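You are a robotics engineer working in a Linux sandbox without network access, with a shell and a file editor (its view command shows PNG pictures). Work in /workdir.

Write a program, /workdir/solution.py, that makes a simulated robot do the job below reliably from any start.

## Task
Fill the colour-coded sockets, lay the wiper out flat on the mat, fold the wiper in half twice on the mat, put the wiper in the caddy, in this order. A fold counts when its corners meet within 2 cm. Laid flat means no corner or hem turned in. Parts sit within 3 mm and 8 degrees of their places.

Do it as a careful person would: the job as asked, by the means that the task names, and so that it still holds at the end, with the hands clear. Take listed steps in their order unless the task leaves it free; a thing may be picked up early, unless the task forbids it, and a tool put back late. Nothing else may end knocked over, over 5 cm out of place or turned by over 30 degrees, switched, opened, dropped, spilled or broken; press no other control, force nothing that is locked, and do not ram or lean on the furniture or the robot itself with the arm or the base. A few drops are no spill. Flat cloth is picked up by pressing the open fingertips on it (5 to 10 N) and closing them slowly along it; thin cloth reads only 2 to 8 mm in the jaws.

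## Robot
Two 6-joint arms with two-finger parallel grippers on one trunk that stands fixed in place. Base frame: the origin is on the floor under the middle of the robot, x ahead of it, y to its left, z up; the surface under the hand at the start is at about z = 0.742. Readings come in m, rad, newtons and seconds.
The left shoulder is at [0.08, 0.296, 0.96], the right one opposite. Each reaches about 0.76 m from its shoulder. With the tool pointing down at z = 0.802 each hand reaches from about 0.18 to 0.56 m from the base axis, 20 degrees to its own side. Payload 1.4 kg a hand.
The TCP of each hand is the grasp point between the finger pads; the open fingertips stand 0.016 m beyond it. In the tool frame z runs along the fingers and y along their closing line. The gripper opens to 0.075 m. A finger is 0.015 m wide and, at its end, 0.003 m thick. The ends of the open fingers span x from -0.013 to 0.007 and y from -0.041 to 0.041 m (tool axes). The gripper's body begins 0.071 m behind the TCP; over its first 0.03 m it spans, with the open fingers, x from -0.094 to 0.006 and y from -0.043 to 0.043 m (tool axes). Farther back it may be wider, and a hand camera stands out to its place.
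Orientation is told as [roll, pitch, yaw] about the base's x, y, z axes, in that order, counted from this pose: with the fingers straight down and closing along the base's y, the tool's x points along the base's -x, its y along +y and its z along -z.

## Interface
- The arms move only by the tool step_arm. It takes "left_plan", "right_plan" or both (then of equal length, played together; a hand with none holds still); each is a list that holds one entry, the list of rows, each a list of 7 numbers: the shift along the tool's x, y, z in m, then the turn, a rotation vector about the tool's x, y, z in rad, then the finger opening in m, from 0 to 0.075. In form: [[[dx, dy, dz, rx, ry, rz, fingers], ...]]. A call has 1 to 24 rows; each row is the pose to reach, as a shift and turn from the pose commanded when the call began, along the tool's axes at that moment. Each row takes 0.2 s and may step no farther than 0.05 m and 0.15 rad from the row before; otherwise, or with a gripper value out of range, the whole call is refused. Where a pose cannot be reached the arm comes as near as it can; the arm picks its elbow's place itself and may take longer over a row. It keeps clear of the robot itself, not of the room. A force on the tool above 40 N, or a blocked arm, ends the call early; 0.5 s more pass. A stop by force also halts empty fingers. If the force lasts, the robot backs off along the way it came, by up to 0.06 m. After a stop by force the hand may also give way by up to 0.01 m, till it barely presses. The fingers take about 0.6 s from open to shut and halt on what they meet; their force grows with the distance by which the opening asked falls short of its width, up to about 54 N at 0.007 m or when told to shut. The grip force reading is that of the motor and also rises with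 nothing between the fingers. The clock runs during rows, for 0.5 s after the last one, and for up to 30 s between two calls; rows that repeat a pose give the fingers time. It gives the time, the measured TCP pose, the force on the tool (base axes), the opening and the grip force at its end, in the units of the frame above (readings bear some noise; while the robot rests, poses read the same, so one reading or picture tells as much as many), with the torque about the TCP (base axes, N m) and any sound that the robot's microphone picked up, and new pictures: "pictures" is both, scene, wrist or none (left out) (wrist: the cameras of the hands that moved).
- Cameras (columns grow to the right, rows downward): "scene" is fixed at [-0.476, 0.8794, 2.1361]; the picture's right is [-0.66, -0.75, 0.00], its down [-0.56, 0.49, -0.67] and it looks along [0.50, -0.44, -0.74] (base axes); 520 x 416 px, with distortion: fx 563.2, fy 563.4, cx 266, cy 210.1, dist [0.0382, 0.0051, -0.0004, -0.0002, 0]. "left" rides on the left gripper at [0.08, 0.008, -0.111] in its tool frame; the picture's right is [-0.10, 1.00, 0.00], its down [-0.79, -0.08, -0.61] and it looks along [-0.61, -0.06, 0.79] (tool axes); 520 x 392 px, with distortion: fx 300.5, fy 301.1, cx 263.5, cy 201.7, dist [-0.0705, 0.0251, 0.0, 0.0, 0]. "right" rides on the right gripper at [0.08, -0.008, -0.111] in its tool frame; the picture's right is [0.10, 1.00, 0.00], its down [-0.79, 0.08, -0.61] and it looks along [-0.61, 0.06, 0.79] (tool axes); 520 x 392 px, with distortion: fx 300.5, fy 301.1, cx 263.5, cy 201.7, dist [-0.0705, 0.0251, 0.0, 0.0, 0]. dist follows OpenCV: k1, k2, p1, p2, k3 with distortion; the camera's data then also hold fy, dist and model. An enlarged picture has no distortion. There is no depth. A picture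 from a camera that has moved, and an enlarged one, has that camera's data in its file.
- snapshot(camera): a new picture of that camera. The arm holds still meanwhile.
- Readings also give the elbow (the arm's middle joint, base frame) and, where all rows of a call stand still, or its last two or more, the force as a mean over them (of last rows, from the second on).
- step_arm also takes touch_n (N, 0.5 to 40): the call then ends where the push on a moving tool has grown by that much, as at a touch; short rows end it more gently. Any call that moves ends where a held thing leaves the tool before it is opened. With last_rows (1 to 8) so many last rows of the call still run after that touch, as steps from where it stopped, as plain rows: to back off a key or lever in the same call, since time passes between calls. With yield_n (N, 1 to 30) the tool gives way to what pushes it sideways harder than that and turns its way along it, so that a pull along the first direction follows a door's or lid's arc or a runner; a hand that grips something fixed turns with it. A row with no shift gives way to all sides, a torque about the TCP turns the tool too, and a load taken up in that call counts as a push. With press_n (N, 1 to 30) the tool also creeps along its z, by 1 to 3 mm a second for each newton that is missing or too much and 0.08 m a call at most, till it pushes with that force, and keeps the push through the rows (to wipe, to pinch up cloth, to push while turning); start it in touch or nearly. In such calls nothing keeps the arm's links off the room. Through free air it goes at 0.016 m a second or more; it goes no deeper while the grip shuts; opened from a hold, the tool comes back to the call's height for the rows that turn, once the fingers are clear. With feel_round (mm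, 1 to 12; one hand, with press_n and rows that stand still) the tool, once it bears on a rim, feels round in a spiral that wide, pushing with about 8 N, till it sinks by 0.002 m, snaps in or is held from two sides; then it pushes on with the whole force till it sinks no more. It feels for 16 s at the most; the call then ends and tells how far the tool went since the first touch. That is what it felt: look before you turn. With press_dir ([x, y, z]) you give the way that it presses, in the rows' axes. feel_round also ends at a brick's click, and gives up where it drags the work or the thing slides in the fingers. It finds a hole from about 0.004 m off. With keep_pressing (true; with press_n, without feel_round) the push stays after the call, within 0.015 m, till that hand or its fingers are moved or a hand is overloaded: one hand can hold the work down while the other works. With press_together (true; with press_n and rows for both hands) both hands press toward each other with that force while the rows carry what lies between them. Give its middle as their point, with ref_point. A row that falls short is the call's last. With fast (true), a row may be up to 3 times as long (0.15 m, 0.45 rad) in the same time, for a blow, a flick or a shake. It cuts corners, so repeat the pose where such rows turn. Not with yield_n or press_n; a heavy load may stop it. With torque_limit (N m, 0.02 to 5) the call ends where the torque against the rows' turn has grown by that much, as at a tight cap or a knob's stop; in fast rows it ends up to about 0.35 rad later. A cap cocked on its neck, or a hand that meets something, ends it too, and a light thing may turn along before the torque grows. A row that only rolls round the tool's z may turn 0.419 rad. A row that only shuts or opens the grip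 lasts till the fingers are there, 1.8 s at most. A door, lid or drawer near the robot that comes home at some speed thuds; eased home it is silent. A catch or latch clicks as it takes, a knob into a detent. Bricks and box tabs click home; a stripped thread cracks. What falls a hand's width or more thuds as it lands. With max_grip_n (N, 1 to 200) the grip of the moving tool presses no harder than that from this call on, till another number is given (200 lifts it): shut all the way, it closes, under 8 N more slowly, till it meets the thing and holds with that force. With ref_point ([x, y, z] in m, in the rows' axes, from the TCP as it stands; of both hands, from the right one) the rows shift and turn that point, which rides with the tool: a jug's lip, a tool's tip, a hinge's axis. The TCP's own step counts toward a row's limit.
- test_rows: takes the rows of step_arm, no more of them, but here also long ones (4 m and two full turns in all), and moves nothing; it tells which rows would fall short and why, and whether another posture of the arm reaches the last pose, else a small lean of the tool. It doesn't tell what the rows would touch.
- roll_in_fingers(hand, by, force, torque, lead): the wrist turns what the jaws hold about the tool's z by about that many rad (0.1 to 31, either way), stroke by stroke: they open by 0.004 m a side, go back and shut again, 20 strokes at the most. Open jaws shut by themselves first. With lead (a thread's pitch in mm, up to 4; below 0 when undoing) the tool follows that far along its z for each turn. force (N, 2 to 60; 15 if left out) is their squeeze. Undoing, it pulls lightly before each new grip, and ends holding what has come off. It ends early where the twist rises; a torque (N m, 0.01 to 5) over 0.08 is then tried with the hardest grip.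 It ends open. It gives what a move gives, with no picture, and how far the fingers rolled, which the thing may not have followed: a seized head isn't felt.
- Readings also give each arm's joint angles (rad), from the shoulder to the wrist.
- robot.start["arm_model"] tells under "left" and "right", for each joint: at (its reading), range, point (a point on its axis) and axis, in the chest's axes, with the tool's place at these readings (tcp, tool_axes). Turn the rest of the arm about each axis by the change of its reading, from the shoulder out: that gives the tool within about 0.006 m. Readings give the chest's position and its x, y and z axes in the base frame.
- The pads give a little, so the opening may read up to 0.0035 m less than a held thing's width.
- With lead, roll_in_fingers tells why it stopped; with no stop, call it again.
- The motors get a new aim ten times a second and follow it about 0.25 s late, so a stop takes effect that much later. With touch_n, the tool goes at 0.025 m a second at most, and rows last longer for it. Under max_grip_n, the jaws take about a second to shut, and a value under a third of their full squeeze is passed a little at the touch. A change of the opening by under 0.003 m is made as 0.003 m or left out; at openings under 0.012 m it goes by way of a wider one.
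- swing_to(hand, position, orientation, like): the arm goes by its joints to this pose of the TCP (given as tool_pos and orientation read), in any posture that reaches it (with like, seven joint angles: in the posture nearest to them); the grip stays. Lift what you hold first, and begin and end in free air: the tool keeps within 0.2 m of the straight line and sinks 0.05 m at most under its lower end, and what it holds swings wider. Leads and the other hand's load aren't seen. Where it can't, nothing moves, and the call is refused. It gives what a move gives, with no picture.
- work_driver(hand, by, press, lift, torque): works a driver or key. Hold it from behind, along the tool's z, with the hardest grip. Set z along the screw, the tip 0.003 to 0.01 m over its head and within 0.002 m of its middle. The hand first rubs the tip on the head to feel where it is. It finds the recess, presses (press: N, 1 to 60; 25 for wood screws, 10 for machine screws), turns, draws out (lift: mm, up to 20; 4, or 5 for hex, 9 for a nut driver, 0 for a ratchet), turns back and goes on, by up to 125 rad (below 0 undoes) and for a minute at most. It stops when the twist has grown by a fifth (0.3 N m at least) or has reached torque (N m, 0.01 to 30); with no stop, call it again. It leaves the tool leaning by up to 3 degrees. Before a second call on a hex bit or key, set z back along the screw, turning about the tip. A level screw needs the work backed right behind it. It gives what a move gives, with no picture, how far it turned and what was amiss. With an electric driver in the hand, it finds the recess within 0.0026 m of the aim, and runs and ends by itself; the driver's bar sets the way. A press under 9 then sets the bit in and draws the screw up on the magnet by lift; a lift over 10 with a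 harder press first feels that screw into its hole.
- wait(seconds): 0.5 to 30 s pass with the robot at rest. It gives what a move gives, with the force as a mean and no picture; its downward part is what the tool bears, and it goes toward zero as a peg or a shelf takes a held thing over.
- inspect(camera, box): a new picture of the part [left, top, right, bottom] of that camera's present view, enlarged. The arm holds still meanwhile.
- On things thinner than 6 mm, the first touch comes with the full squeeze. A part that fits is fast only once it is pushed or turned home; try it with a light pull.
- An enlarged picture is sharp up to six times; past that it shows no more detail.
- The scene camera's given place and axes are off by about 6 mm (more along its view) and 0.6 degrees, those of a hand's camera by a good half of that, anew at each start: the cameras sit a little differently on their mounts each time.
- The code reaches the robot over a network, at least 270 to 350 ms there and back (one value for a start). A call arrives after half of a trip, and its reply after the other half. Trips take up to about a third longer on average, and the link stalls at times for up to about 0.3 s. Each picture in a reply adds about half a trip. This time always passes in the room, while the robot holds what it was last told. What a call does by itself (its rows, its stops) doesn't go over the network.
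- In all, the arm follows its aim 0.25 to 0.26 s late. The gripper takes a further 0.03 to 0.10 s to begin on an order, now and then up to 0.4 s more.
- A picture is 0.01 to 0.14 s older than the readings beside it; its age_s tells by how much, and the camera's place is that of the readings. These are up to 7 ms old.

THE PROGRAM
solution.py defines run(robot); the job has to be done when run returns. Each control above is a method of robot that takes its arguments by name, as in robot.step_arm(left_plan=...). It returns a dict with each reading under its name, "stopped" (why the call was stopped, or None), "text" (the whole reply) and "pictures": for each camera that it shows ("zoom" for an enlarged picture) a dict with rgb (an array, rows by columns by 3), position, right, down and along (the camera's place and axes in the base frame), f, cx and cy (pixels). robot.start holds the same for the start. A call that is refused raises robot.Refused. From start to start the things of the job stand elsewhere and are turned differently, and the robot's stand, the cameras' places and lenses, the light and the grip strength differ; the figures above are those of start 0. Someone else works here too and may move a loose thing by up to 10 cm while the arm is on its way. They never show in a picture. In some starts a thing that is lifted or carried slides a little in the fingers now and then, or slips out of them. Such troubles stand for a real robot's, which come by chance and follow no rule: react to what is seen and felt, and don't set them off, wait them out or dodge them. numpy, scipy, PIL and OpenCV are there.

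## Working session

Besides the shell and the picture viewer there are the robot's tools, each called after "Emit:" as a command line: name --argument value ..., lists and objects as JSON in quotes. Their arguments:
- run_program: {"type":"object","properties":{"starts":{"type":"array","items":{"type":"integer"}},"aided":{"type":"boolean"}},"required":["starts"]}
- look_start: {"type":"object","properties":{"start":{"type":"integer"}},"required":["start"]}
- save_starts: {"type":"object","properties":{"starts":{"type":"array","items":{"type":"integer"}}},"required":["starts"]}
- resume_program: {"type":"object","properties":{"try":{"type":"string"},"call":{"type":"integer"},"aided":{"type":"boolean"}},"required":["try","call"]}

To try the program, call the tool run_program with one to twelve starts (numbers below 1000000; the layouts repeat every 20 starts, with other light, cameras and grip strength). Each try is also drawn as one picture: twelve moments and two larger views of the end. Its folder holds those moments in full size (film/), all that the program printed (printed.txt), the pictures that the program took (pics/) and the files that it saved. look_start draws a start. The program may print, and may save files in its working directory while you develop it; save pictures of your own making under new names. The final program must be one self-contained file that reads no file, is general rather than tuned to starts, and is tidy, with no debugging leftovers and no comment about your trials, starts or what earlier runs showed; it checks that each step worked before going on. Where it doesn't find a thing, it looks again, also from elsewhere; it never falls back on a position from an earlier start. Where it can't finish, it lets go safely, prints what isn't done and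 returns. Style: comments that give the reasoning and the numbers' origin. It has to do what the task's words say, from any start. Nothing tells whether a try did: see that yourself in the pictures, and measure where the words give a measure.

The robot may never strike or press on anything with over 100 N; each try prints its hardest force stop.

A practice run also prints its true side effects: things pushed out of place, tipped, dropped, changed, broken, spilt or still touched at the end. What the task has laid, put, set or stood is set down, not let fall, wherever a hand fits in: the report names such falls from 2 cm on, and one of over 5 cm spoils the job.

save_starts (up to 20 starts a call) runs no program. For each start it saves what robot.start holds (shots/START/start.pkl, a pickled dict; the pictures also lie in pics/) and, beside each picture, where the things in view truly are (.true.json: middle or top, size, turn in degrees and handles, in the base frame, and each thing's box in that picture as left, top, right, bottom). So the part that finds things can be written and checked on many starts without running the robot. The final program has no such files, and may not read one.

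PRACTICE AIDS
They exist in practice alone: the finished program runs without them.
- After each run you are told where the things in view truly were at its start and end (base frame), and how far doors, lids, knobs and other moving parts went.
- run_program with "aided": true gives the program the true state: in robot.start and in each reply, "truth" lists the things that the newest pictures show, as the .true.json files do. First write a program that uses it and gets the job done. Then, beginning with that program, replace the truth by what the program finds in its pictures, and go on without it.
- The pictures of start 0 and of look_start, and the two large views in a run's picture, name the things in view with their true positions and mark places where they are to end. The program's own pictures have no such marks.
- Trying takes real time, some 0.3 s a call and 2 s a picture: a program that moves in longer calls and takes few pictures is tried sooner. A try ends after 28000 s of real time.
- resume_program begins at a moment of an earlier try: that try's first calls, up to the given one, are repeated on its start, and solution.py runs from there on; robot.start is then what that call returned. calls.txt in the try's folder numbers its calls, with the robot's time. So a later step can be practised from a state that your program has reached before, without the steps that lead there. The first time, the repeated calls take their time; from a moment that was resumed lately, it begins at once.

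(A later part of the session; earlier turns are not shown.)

Emit:
run_program --starts '[28,38,24,31,27,42,43,46,53,54,56,59]' --aided true

```text
start 28: the program ran to its end; ended at 743 s after 439 calls; force stops 0; side effects: none; picture: runs/164_start28/film.png
truly, at the start (base frame, m): oil dropper middle [0.349, 0.432, 0.782], turned 120.0 degrees; tip brush middle [0.327, 0.147, 0.776], turned -83.0 degrees; green gauge middle [0.431, 0.418, 0.773], turned 163.0 degrees; red gauge middle [0.324, 0.371, 0.773], turned 39.0 degrees; wax stick middle [0.345, 0.293, 0.771], turned -27.0 degrees; wiper middle [0.506, -0.387, 0.742], its own corners [[0.34, -0.255, 0.744], [0.339, -0.522, 0.742], [0.676, -0.524, 0.741], [0.674, -0.246, 0.743]], 99% lying open; mat top [0.52, -0.12, 0.742], turned -90.0 degrees; caddy top [0.588, 0.225, 0.744], turned -90.0 degrees; spares box lid flap middle [0.49, 0.805, 0.741], turned to 0.0 degrees (shut 90.0, open 0.0); spares box right lid wing middle [0.369, 0.904, 0.741], turned to 0.0 degrees (shut 90.0, open 0.0); caddy middle [0.56, 0.225, 0.752], turned -90.0 degrees
truly, at the end (base frame, m): oil dropper middle [0.428, 0.305, 0.786], turned 150.0 degrees; tip brush middle [0.428, 0.264, 0.78], turned -55.0 degrees; green gauge middle [0.428, 0.224, 0.776], turned 101.0 degrees; red gauge middle [0.428, 0.185, 0.776], turned 92.0 degrees; wax stick middle [0.428, 0.144, 0.774], turned -31.0 degrees; wiper middle [0.556, 0.213, 0.748], its own corners [[0.626, 0.147, 0.755], [0.63, 0.141, 0.745], [0.632, 0.139, 0.747], [0.623, 0.133, 0.756]], 26% lying open; mat top [0.52, -0.12, 0.742], turned -90.0 degrees; caddy top [0.588, 0.225, 0.744], turned -90.0 degrees; caddy middle [0.56, 0.225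, 0.752], turned -90.0 degrees
truly, parts that move: spares box lid flap turns from 90 (shut) to 0 (open) degrees: 0 at the start, 0 to 0 on the way, 0 at the end; spares box right lid wing turns from 90 (shut) to 0 (open) degrees: 0 at the start, 0 to 0 on the way, 0 at the end
trying again: the green gauge won't go into its socket
F8 F3 [1.9,1.9] S9 S8 [3.7,3.4] P28(1,3,2|0,-6,18|-9,-17,19) P28 h5 h9 P19(1,2,2|12,-6,7|8,-13,11) P18 sc[6.5,33] cad0 P15(2,2,2|9,-6,11|-5,-5,10)

start 38: the program ran to its end; ended at 693 s after 411 calls; force stops 0; side effects: none; picture: runs/164_start38/film.png
truly, at the start (base frame, m): oil dropper middle [0.517, 0.487, 0.782], turned 81.0 degrees; tip brush middle [0.409, 0.236, 0.776], turned 48.0 degrees; green gauge middle [0.445, 0.529, 0.773], turned 105.0 degrees; red gauge middle [0.455, 0.569, 0.773], turned 98.0 degrees; wax stick middle [0.373, 0.411, 0.771], turned -160.0 degrees; wiper middle [0.511, -0.372, 0.741], its own corners [[0.396, -0.195, 0.744], [0.309, -0.448, 0.739], [0.629, -0.556, 0.741], [0.714, -0.291, 0.741]], 99% lying open; mat top [0.57, -0.02, 0.742], turned -90.0 degrees; caddy top [0.638, 0.325, 0.744], turned -90.0 degrees
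truly, at the end (base frame, m): oil dropper middle [0.478, 0.405, 0.786], turned -170.0 degrees; tip brush middle [0.478, 0.366, 0.78], turned 67.0 degrees; green gauge middle [0.478, 0.324, 0.776], turned 90.0 degrees; red gauge middle [0.478, 0.284, 0.776], turned 58.0 degrees; wax stick middle [0.478, 0.244, 0.774], turned -165.0 degrees; wiper middle [0.61, 0.315, 0.748], its own corners [[0.692, 0.273, 0.76], [0.696, 0.252, 0.745], [0.699, 0.252, 0.747], [0.693, 0.269, 0.76]], 27% lying open; mat top [0.57, -0.02, 0.742], turned -90.0 degrees; caddy top [0.638, 0.325, 0.744], turned -90.0 degrees; caddy middle [0.61, 0.325, 0.752], turned -90.0 degrees
truly, parts that move: spares box lid flap turns from 90 (shut) to 0 (open) degrees: 0 at the start, 0 to 0 on the way, 0 at the end
trying again: the right hand can't reach [ 0.632 -0.024  0.777]
trying again: the right hand can't reach [ 0.631 -0.023  0.777]
F8 F2 F4 F5 [1.8,1.8] S8 S7 S8 [4.3,4.0] P34(-0,3,2|-5,-5,21|-29,-6,17) P32 P32 P32 h10 h10 P15(0,2,2|4,-4,14|-2,-4,14) P15 sc[4.0,33] cad0 P26(0,3,2|-17,-2,15|-21,-2,15)

start 24: the program ran to its end; ended at 693 s after 431 calls; force stops 0; side effects: none; picture: runs/164_start24/film.png
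truly, at the start (base frame, m): oil dropper middle [0.35, 0.219, 0.782], turned -93.0 degrees; tip brush middle [0.422, 0.38, 0.776], turned -21.0 degrees; green gauge middle [0.35, 0.3, 0.773], turned 33.0 degrees; red gauge middle [0.313, 0.163, 0.773], turned -167.0 degrees; wax stick middle [0.316, 0.419, 0.771], turned 86.0 degrees; wiper middle [0.536, -0.504, 0.741], its own corners [[0.338, -0.429, 0.742], [0.418, -0.684, 0.742], [0.74, -0.582, 0.741], [0.652, -0.319, 0.743]], 99% lying open; mat top [0.52, -0.12, 0.742], turned -90.0 degrees; caddy top [0.588, 0.225, 0.744], turned -90.0 degrees; caddy middle [0.56, 0.225, 0.752], turned -90.0 degrees
truly, at the end (base frame, m): oil dropper middle [0.428, 0.306, 0.786], turned -64.0 degrees; tip brush middle [0.428, 0.264, 0.78], turned -10.0 degrees; green gauge middle [0.428, 0.226, 0.776], turned 10.0 degrees; red gauge middle [0.428, 0.184, 0.776], turned -154.0 degrees; wax stick middle [0.428, 0.144, 0.774], turned 81.0 degrees; wiper middle [0.555, 0.222, 0.747], its own corners [[0.633, 0.163, 0.76], [0.629, 0.15, 0.745], [0.63, 0.15, 0.747], [0.632, 0.156, 0.76]], 27% lying open; mat top [0.52, -0.12, 0.742], turned -90.0 degrees; caddy top [0.588, 0.225, 0.744], turned -90.0 degrees; caddy middle [0.56, 0.225, 0.752], turned -90.0 degrees
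F8 F2 F2 F3 [1.8,1.8] S8 S8 [3.9,3.7] P37(0,3,2|-10,3,18|-32,2,18) P34(0,2,2|-10,3,18|-29,1,18) h8 h5 P18(1,2,2|-3,3,15|-9,2,15) P18 sc[5.5,29] cad0 P20(-0,1,2|-6,3,15|-13,3,15)

start 31: the program ran to its end; ended at 843 s after 522 calls; force stops 0; side effects: none; picture: runs/164_start31/film.png
truly, at the start (base frame, m): oil dropper middle [0.296, 0.458, 0.782], turned 135.0 degrees; tip brush middle [0.296, 0.29, 0.776], turned 40.0 degrees; green gauge middle [0.285, 0.353, 0.773], turned -71.0 degrees; red gauge middle [0.377, 0.485, 0.773], turned -61.0 degrees; wax stick middle [0.456, 0.438, 0.771], turned -56.0 degrees; wiper middle [0.389, -0.453, 0.741], its own corners [[0.229, -0.315, 0.742], [0.217, -0.582, 0.74], [0.554, -0.597, 0.741], [0.561, -0.319, 0.741]], 99% lying open; mat top [0.47, -0.07, 0.742], turned -90.0 degrees; caddy top [0.538, 0.275, 0.744], turned -90.0 degrees; caddy middle [0.51, 0.275, 0.752], turned -90.0 degrees
truly, at the end (base frame, m): oil dropper middle [0.378, 0.354, 0.786], turned 163.0 degrees; tip brush middle [0.379, 0.314, 0.78], turned 59.0 degrees; green gauge middle [0.378, 0.276, 0.776], turned -86.0 degrees; red gauge middle [0.378, 0.234, 0.776], turned -32.0 degrees; wax stick middle [0.378, 0.194, 0.774], turned -62.0 degrees; wiper middle [0.516, 0.277, 0.748], its own corners [[0.59, 0.208, 0.754], [0.588, 0.204, 0.745], [0.59, 0.204, 0.747], [0.587, 0.201, 0.752]], 26% lying open; mat top [0.47, -0.07, 0.742], turned -90.0 degrees; caddy top [0.538, 0.275, 0.744], turned -90.0 degrees; caddy middle [0.51, 0.275, 0.752], turned -90.0 degrees
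truly, parts that move: spares box lid flap turns from 90 (shut) to 0 (open) degrees: 0 at the start, 0 to 0 on the way, 0 at the end
trying again: the wiper is no longer where it was
F7 F3 [33.5,2.3] F6 F7 F6 F6 [2.0,2.0] S5 S6 S4 [3.9,3.9] P22(2,2,2|-1,-2,15|-10,-5,19) P20 h11 h15 h22 P14(2,1,2|6,-2,8|-0,-4,13) h5 h7 P12(3,1,1|8,-2,5|2,-4,11) P12 sc[9.0,33] cad0 P10(-0,2,2|3,-1,7|-4,2,9)

start 27: the program ran to its end; ended at 730 s after 442 calls; force stops 0; side effects: none; picture: runs/164_start27/film.png
truly, at the start (base frame, m): oil dropper middle [0.282, 0.323, 0.782], turned -111.0 degrees; tip brush middle [0.286, 0.163, 0.776], turned -98.0 degrees; green gauge middle [0.31, 0.366, 0.773], turned 90.0 degrees; red gauge middle [0.308, 0.251, 0.773], turned -119.0 degrees; wax stick middle [0.287, 0.109, 0.771], turned -105.0 degrees; wiper middle [0.437, -0.412, 0.742], its own corners [[0.281, -0.269, 0.744], [0.26, -0.535, 0.742], [0.597, -0.562, 0.741], [0.614, -0.284, 0.743]], 99% lying open; mat top [0.47, -0.12, 0.742], turned -90.0 degrees; caddy top [0.538, 0.225, 0.744], turned -90.0 degrees; caddy middle [0.51, 0.225, 0.752], turned -90.0 degrees
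truly, at the end (base frame, m): oil dropper middle [0.403, 0.299, 0.786], turned -83.0 degrees; tip brush middle [0.404, 0.259, 0.78], turned -70.0 degrees; green gauge middle [0.403, 0.22, 0.776], turned 171.0 degrees; red gauge middle [0.402, 0.179, 0.776], turned -90.0 degrees; wax stick middle [0.403, 0.139, 0.774], turned -58.0 degrees; wiper middle [0.533, 0.208, 0.749], its own corners [[0.61, 0.155, 0.754], [0.605, 0.132, 0.745], [0.607, 0.131, 0.747], [0.599, 0.127, 0.756]], 26% lying open; mat top [0.47, -0.12, 0.742], turned -90.0 degrees; caddy top [0.563, 0.219, 0.744], turned -90.0 degrees; caddy middle [0.535, 0.22, 0.752], turned -90.0 degrees
truly, parts that move: spares box lid flap turns from 90 (shut) to 0 (open) degrees: 0 at the start, 0 to 0 on the way, 0 at the end
trying again: the green gauge slipped from the fingers
trying again: the green gauge slipped from the fingers
F8 F3 [1.9,1.9] S9 S8 S8 [3.8,3.6] P21(0,3,2|1,-0,19|-3,-9,19) P21 h12 h6 P16(1,3,1|12,0,11|10,-4,12) P16 sc[1.9,51] cad1 P30(1,2,2|6,-5,11|-23,2,9)

start 42: the program ran to its end; ended at 606 s after 367 calls; force stops 0; side effects: none; picture: runs/164_start42/film.png
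truly, at the start (base frame, m): oil dropper middle [0.315, 0.266, 0.782], turned 121.0 degrees; tip brush middle [0.323, 0.36, 0.776], turned 10.0 degrees; green gauge middle [0.486, 0.575, 0.773], turned -155.0 degrees; red gauge middle [0.439, 0.475, 0.773], turned -120.0 degrees; wax stick middle [0.318, 0.498, 0.771], turned -19.0 degrees; wiper middle [0.516, -0.319, 0.742], its own corners [[0.347, -0.192, 0.744], [0.351, -0.458, 0.742], [0.689, -0.453, 0.741], [0.68, -0.175, 0.743]], 100% lying open; mat top [0.52, -0.02, 0.742], turned -90.0 degrees; caddy top [0.588, 0.325, 0.744], turned -90.0 degrees; caddy middle [0.56, 0.325, 0.752], turned -90.0 degrees
truly, at the end (base frame, m): oil dropper middle [0.428, 0.405, 0.786], turned 150.0 degrees; tip brush middle [0.428, 0.365, 0.78], turned 38.0 degrees; green gauge middle [0.428, 0.324, 0.776], turned -89.0 degrees; red gauge middle [0.428, 0.284, 0.776], turned -90.0 degrees; wax stick middle [0.427, 0.245, 0.774], turned -25.0 degrees; wiper middle [0.569, 0.329, 0.748], its own corners [[0.644, 0.271, 0.758], [0.641, 0.253, 0.745], [0.643, 0.253, 0.747], [0.639, 0.255, 0.76]], 26% lying open; mat top [0.52, -0.02, 0.742], turned -90.0 degrees; caddy top [0.588, 0.325, 0.744], turned -90.0 degrees; caddy middle [0.56, 0.325, 0.752], turned -90.0 degrees
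truly, parts that move: spares box lid flap turns from 90 (shut) to 0 (open) degrees: 0 at the start, 0 to 0 on the way, 0 at the end; spares box lid turns from 90 (shut) to 0 (open) degrees: 0 at the start, 0 to 0 on the way, 0 at the end; spares box left lid wing turns from 90 (shut) to 0 (open) degrees: 0 at the start, 0 to 0 on the way, 0 at the end
FAILED it is in the caddy, but its corners were seen more than 2 cm apart
F8 F3 [1.9,2.2] S7 S6 S7 [4.4,4.1] P17(-0,3,2|-1,-1,17|-3,-5,16) P17 h15 h24 h29 h10 P15(0,3,1|8,-0,13|5,-4,12) P15 sc[3.3,53] cad0 P22(-0,2,2|-2,-2,15|-18,1,13)

start 43: the program ran to its end; ended at 735 s after 464 calls; force stops 0; side effects: none; picture: runs/164_start43/film.png
truly, at the start (base frame, m): oil dropper middle [0.399, 0.446, 0.782], turned 173.0 degrees; tip brush middle [0.348, 0.194, 0.776], turned 4.0 degrees; green gauge middle [0.309, 0.132, 0.773], turned 69.0 degrees; red gauge middle [0.306, 0.184, 0.773], turned 43.0 degrees; wax stick middle [0.375, 0.376, 0.771], turned 80.0 degrees; wiper middle [0.464, -0.507, 0.741], its own corners [[0.256, -0.465, 0.739], [0.374, -0.699, 0.745], [0.678, -0.553, 0.741], [0.549, -0.306, 0.743]], 99% lying open; mat top [0.52, -0.12, 0.742], turned -90.0 degrees; caddy top [0.588, 0.225, 0.744], turned -90.0 degrees; caddy middle [0.56, 0.225, 0.752], turned -90.0 degrees
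truly, at the end (base frame, m): oil dropper middle [0.428, 0.304, 0.786], turned -158.0 degrees; tip brush middle [0.429, 0.264, 0.78], turned 25.0 degrees; green gauge middle [0.428, 0.224, 0.776], turned 45.0 degrees; red gauge middle [0.428, 0.184, 0.776], turned 83.0 degrees; wax stick middle [0.428, 0.144, 0.774], turned 75.0 degrees; wiper middle [0.554, 0.223, 0.748], its own corners [[0.631, 0.165, 0.76], [0.629, 0.154, 0.745], [0.632, 0.153, 0.747], [0.634, 0.158, 0.758]], 27% lying open; mat top [0.52, -0.12, 0.742], turned -90.0 degrees; caddy top [0.588, 0.225, 0.744], turned -90.0 degrees; caddy middle [0.56, 0.225, 0.752], turned -90.0 degrees
truly, parts that move: spares box lid flap turns from 90 (shut) to 0 (open) degrees: 0 at the start, 0 to 0 on the way, 0 at the end
trying again: the fingers didn't catch a clean pleat
F8 F2 F2 F4 ? F9 F7 [2.0,2.0] S7 S7 [4.0,3.6] P24(1,4,2|-8,3,18|-15,-3,19) P24 h12 h10 P16(1,4,2|-1,4,13|-4,-1,15) P16 sc[4.3,32] cad0 P19(1,3,2|-4,5,13|-11,2,15)

start 46: the program ran to its end; ended at 845 s after 517 calls; force stops 0; side effects: none; picture: runs/164_start46/film.png
truly, at the start (base frame, m): oil dropper middle [0.244, 0.164, 0.782], turned 41.0 degrees; tip brush middle [0.238, 0.301, 0.776], turned 38.0 degrees; green gauge middle [0.215, 0.439, 0.773], turned 8.0 degrees; red gauge middle [0.207, 0.246, 0.773], turned 94.0 degrees; wax stick middle [0.314, 0.366, 0.771], turned -113.0 degrees; wiper middle [0.442, -0.488, 0.741], its own corners [[0.296, -0.335, 0.742], [0.258, -0.599, 0.742], [0.592, -0.647, 0.741], [0.627, -0.371, 0.741]], 99% lying open; mat top [0.42, -0.12, 0.742], turned -90.0 degrees; caddy top [0.488, 0.225, 0.744], turned -90.0 degrees; caddy middle [0.46,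 0.225, 0.752], turned -90.0 degrees
truly, at the end (base frame, m): oil dropper middle [0.322, 0.28, 0.786], turned 75.0 degrees; tip brush middle [0.324, 0.24, 0.78], turned 72.0 degrees; green gauge middle [0.326, 0.201, 0.776], turned -15.0 degrees; red gauge middle [0.329, 0.161, 0.776], turned 106.0 degrees; wax stick middle [0.332, 0.121, 0.774], turned -118.0 degrees; wiper middle [0.47, 0.217, 0.748], its own corners [[0.548, 0.152, 0.757], [0.546, 0.148, 0.745], [0.548, 0.148, 0.747], [0.547, 0.147, 0.753]], 26% lying open; mat top [0.42, -0.12, 0.742], turned -90.0 degrees; caddy top [0.486, 0.21, 0.744], turned -86.0 degrees; caddy middle [0.458, 0.209, 0.752], turned -86.0 degrees
truly, parts that move: spares box lid flap turns from 90 (shut) to 0 (open) degrees: 0 at the start, 0 to 0 on the way, 0 at the end
trying again: the oil dropper won't go into its socket
F7 [33.2,2.5] F5 F6 F6 [1.9,1.9] S5 S5 S5 [4.0,4.0] P21(2,3,2|-6,0,20|-9,-3,19) P21 h4 h1 P13(2,3,2|7,2,6|0,0,13) P13 sc[5.6,33] cad0 P13(-0,2,2|1,1,8|-4,2,12)

start 53: the program ran to its end; ended at 742 s after 499 calls; force stops 0; side effects: none; picture: runs/164_start53/film.png
truly, at the start (base frame, m): oil dropper middle [0.348, 0.388, 0.782], turned -39.0 degrees; tip brush middle [0.267, 0.164, 0.776], turned 2.0 degrees; green gauge middle [0.259, 0.267, 0.773], turned -45.0 degrees; red gauge middle [0.194, 0.119, 0.773], turned 40.0 degrees; wax stick middle [0.236, 0.429, 0.771], turned -58.0 degrees; wiper middle [0.437, -0.477, 0.742], its own corners [[0.231, -0.427, 0.742], [0.342, -0.67, 0.742], [0.649, -0.529, 0.741], [0.529, -0.279, 0.743]], 99% lying open; mat top [0.42, -0.12, 0.742], turned -90.0 degrees; caddy top [0.488, 0.225, 0.744], turned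 -90.0 degrees; caddy middle [0.46, 0.225, 0.752], turned -90.0 degrees
truly, at the end (base frame, m): oil dropper middle [0.328, 0.304, 0.786], turned -11.0 degrees; tip brush middle [0.329, 0.264, 0.78], turned 56.0 degrees; green gauge middle [0.328, 0.225, 0.776], turned -51.0 degrees; red gauge middle [0.328, 0.184, 0.776], turned 127.0 degrees; wax stick middle [0.328, 0.144, 0.774], turned -63.0 degrees; wiper middle [0.477, 0.238, 0.748], its own corners [[0.554, 0.183, 0.754], [0.557, 0.173, 0.745], [0.559, 0.171, 0.747], [0.556, 0.171, 0.757]], 26% lying open; mat top [0.42, -0.12, 0.742], turned -90.0 degrees; caddy top [0.488, 0.225, 0.744], turned -90.0 degrees; caddy middle [0.46, 0.225, 0.752], turned -90.0 degrees
truly, parts that move: spares box lid flap turns from 90 (shut) to 0 (open) degrees: 0 at the start, 0 to 0 on the way, 0 at the end
trying again: the red gauge is no longer where it was
trying again: the red gauge is no longer where it was
trying again: the red gauge is no longer where it was
trying again: the red gauge is no longer where it was
trying again: the red gauge is no longer where it was
F8 F2 F2 F3 [2.0,2.0] S9 S9 S8 [3.6,4.1] P22(1,2,2|-5,1,17|-9,-9,18) P21 h10 h8 P11(1,3,2|5,2,10|3,-4,10) P12 sc[3.2,54] cad0 P15(2,2,2|2,-1,12|-10,-3,9)

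start 54: the program ran to its end; ended at 767 s after 456 calls; force stops 0; side effects: none; picture: runs/164_start54/film.png
truly, at the start (base frame, m): oil dropper middle [0.457, 0.541, 0.782], turned -83.0 degrees; tip brush middle [0.304, 0.335, 0.776], turned 121.0 degrees; green gauge middle [0.265, 0.554, 0.773], turned 172.0 degrees; red gauge middle [0.275, 0.235, 0.773], turned -110.0 degrees; wax stick middle [0.292, 0.285, 0.771], turned 85.0 degrees; wiper middle [0.488, -0.35, 0.742], its own corners [[0.297, -0.258, 0.742], [0.355, -0.518, 0.742], [0.685, -0.446, 0.741], [0.62, -0.176, 0.743]], 99% lying open; mat top [0.47, -0.02, 0.742], turned -90.0 degrees; caddy top [0.538, 0.325, 0.744], turned -90.0 degrees; caddy middle [0.51, 0.325, 0.752], turned -90.0 degrees
truly, at the end (base frame, m): oil dropper middle [0.378, 0.404, 0.786], turned -54.0 degrees; tip brush middle [0.378, 0.365, 0.78], turned 141.0 degrees; green gauge middle [0.377, 0.325, 0.776], turned 20.0 degrees; red gauge middle [0.378, 0.284, 0.776], turned -83.0 degrees; wax stick middle [0.377, 0.245, 0.774], turned -155.0 degrees; wiper middle [0.524, 0.316, 0.748], its own corners [[0.62, 0.288, 0.75], [0.594, 0.238, 0.745], [0.596, 0.237, 0.747], [0.587, 0.232, 0.758]], 29% lying open; mat top [0.47, -0.02, 0.742], turned -90.0 degrees; caddy top [0.538, 0.325, 0.744], turned -90.0 degrees; caddy middle [0.51, 0.325, 0.752], turned -90.0 degrees
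truly, parts that move: spares box lid flap turns from 90 (shut) to 0 (open) degrees: 0 at the start, 0 to 0 on the way, 0 at the end
trying again: the green gauge slipped from the fingers
F8 F2 F2 F3 [1.8,1.8] S8 S7 S7 [3.6,3.9] P17(1,4,2|6,1,16|3,-2,17) P17 h13 h2 P17(1,3,1|14,1,10|10,0,9) P17 sc[2.1,46] cad0 P41(1,2,2|10,-7,13|-27,9,8) P56(1,2,2|9,-7,13|-42,16,7) P65(1,2,2|7,-6,13|-53,19,5)

start 56: the program ran to its end; ended at 612 s after 377 calls; force stops 0; side effects: none; picture: runs/164_start56/film.png
truly, at the start (base frame, m): oil dropper middle [0.355, 0.349, 0.782], turned -24.0 degrees; tip brush middle [0.338, 0.209, 0.776], turned -52.0 degrees; green gauge middle [0.349, 0.287, 0.773], turned 39.0 degrees; red gauge middle [0.325, 0.49, 0.773], turned -51.0 degrees; wax stick middle [0.395, 0.424, 0.771], turned 179.0 degrees; wiper middle [0.516, -0.388, 0.742], its own corners [[0.324, -0.298, 0.742], [0.384, -0.558, 0.742], [0.713, -0.482, 0.741], [0.646, -0.212, 0.743]], 99% lying open; mat top [0.52, -0.07, 0.742], turned -90.0 degrees; caddy top [0.588, 0.275, 0.744], turned -90.0 degrees; caddy middle [0.56, 0.275, 0.752], turned -90.0 degrees
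truly, at the end (base frame, m): oil dropper middle [0.428, 0.354, 0.786], turned 15.0 degrees; tip brush middle [0.428, 0.315, 0.78], turned -33.0 degrees; green gauge middle [0.428, 0.274, 0.776], turned 24.0 degrees; red gauge middle [0.428, 0.234, 0.776], turned -23.0 degrees; wax stick middle [0.428, 0.194, 0.774], turned 173.0 degrees; wiper middle [0.559, 0.29, 0.748], its own corners [[0.638, 0.231, 0.759], [0.639, 0.226, 0.745], [0.641, 0.225, 0.747], [0.641, 0.227, 0.756]], 26% lying open; mat top [0.52, -0.07, 0.742], turned -90.0 degrees; caddy top [0.588, 0.275, 0.744], turned -90.0 degrees; caddy middle [0.56, 0.275, 0.752], turned -90.0 degrees
F8 F3 F2 F3 [1.9,1.9] S8 S9 S8 [3.8,4.0] P25(1,3,2|-8,1,19|-13,-8,20) P23 h8 h10 P15(1,3,2|2,2,11|-0,-4,14) P15 sc[4.3,35] cad0 P15(1,2,2|-1,2,11|-5,-1,14)

start 59: the program ran to its end; ended at 721 s after 432 calls; force stops 0; side effects: none; picture: runs/164_start59/film.png
truly, at the start (base frame, m): oil dropper middle [0.256, 0.283, 0.782], turned -114.0 degrees; tip brush middle [0.244, 0.187, 0.776], turned -59.0 degrees; green gauge middle [0.306, 0.443, 0.773], turned 87.0 degrees; red gauge middle [0.252, 0.375, 0.773], turned 92.0 degrees; wax stick middle [0.229, 0.452, 0.771], turned 92.0 degrees; wiper middle [0.401, -0.454, 0.741], its own corners [[0.279, -0.281, 0.742], [0.202, -0.537, 0.742], [0.527, -0.633, 0.741], [0.601, -0.365, 0.741]], 99% lying open; mat top [0.42, -0.07, 0.742], turned -90.0 degrees; caddy top [0.488, 0.275, 0.744], turned -90.0 degrees; caddy middle [0.46, 0.275, 0.752], turned -90.0 degrees
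truly, at the end (base frame, m): oil dropper middle [0.329, 0.354, 0.786], turned -84.0 degrees; tip brush middle [0.329, 0.314, 0.78], turned -30.0 degrees; green gauge middle [0.328, 0.275, 0.776], turned 64.0 degrees; red gauge middle [0.328, 0.234, 0.776], turned 121.0 degrees; wax stick middle [0.328, 0.194, 0.774], turned 87.0 degrees; wiper middle [0.474, 0.286, 0.748], its own corners [[0.553, 0.221, 0.754], [0.546, 0.215, 0.745], [0.549, 0.215, 0.746], [0.55, 0.217, 0.755]], 26% lying open; mat top [0.42, -0.07, 0.742], turned -90.0 degrees; caddy top [0.488, 0.275, 0.744], turned -90.0 degrees; caddy middle [0.46, 0.275, 0.752], turned -90.0 degrees
truly, parts that move: spares box lid flap turns from 90 (shut) to 0 (open) degrees: 0 at the start, 0 to 0 on the way, 0 at the end
trying again: the wiper is no longer where it was
F8 F4 [33.1,2.7] F5 F5 F6 [1.9,1.8] S5 S5 S5 [8.5,3.9] P25(1,3,2|-4,5,15|-16,2,19) P23 h15 h24 P17(1,4,2|-2,4,13|-9,4,14) h14 h6 P12(1,4,2|-0,5,10|-5,6,9) P12 sc[3.7,36] cad0 P13
```

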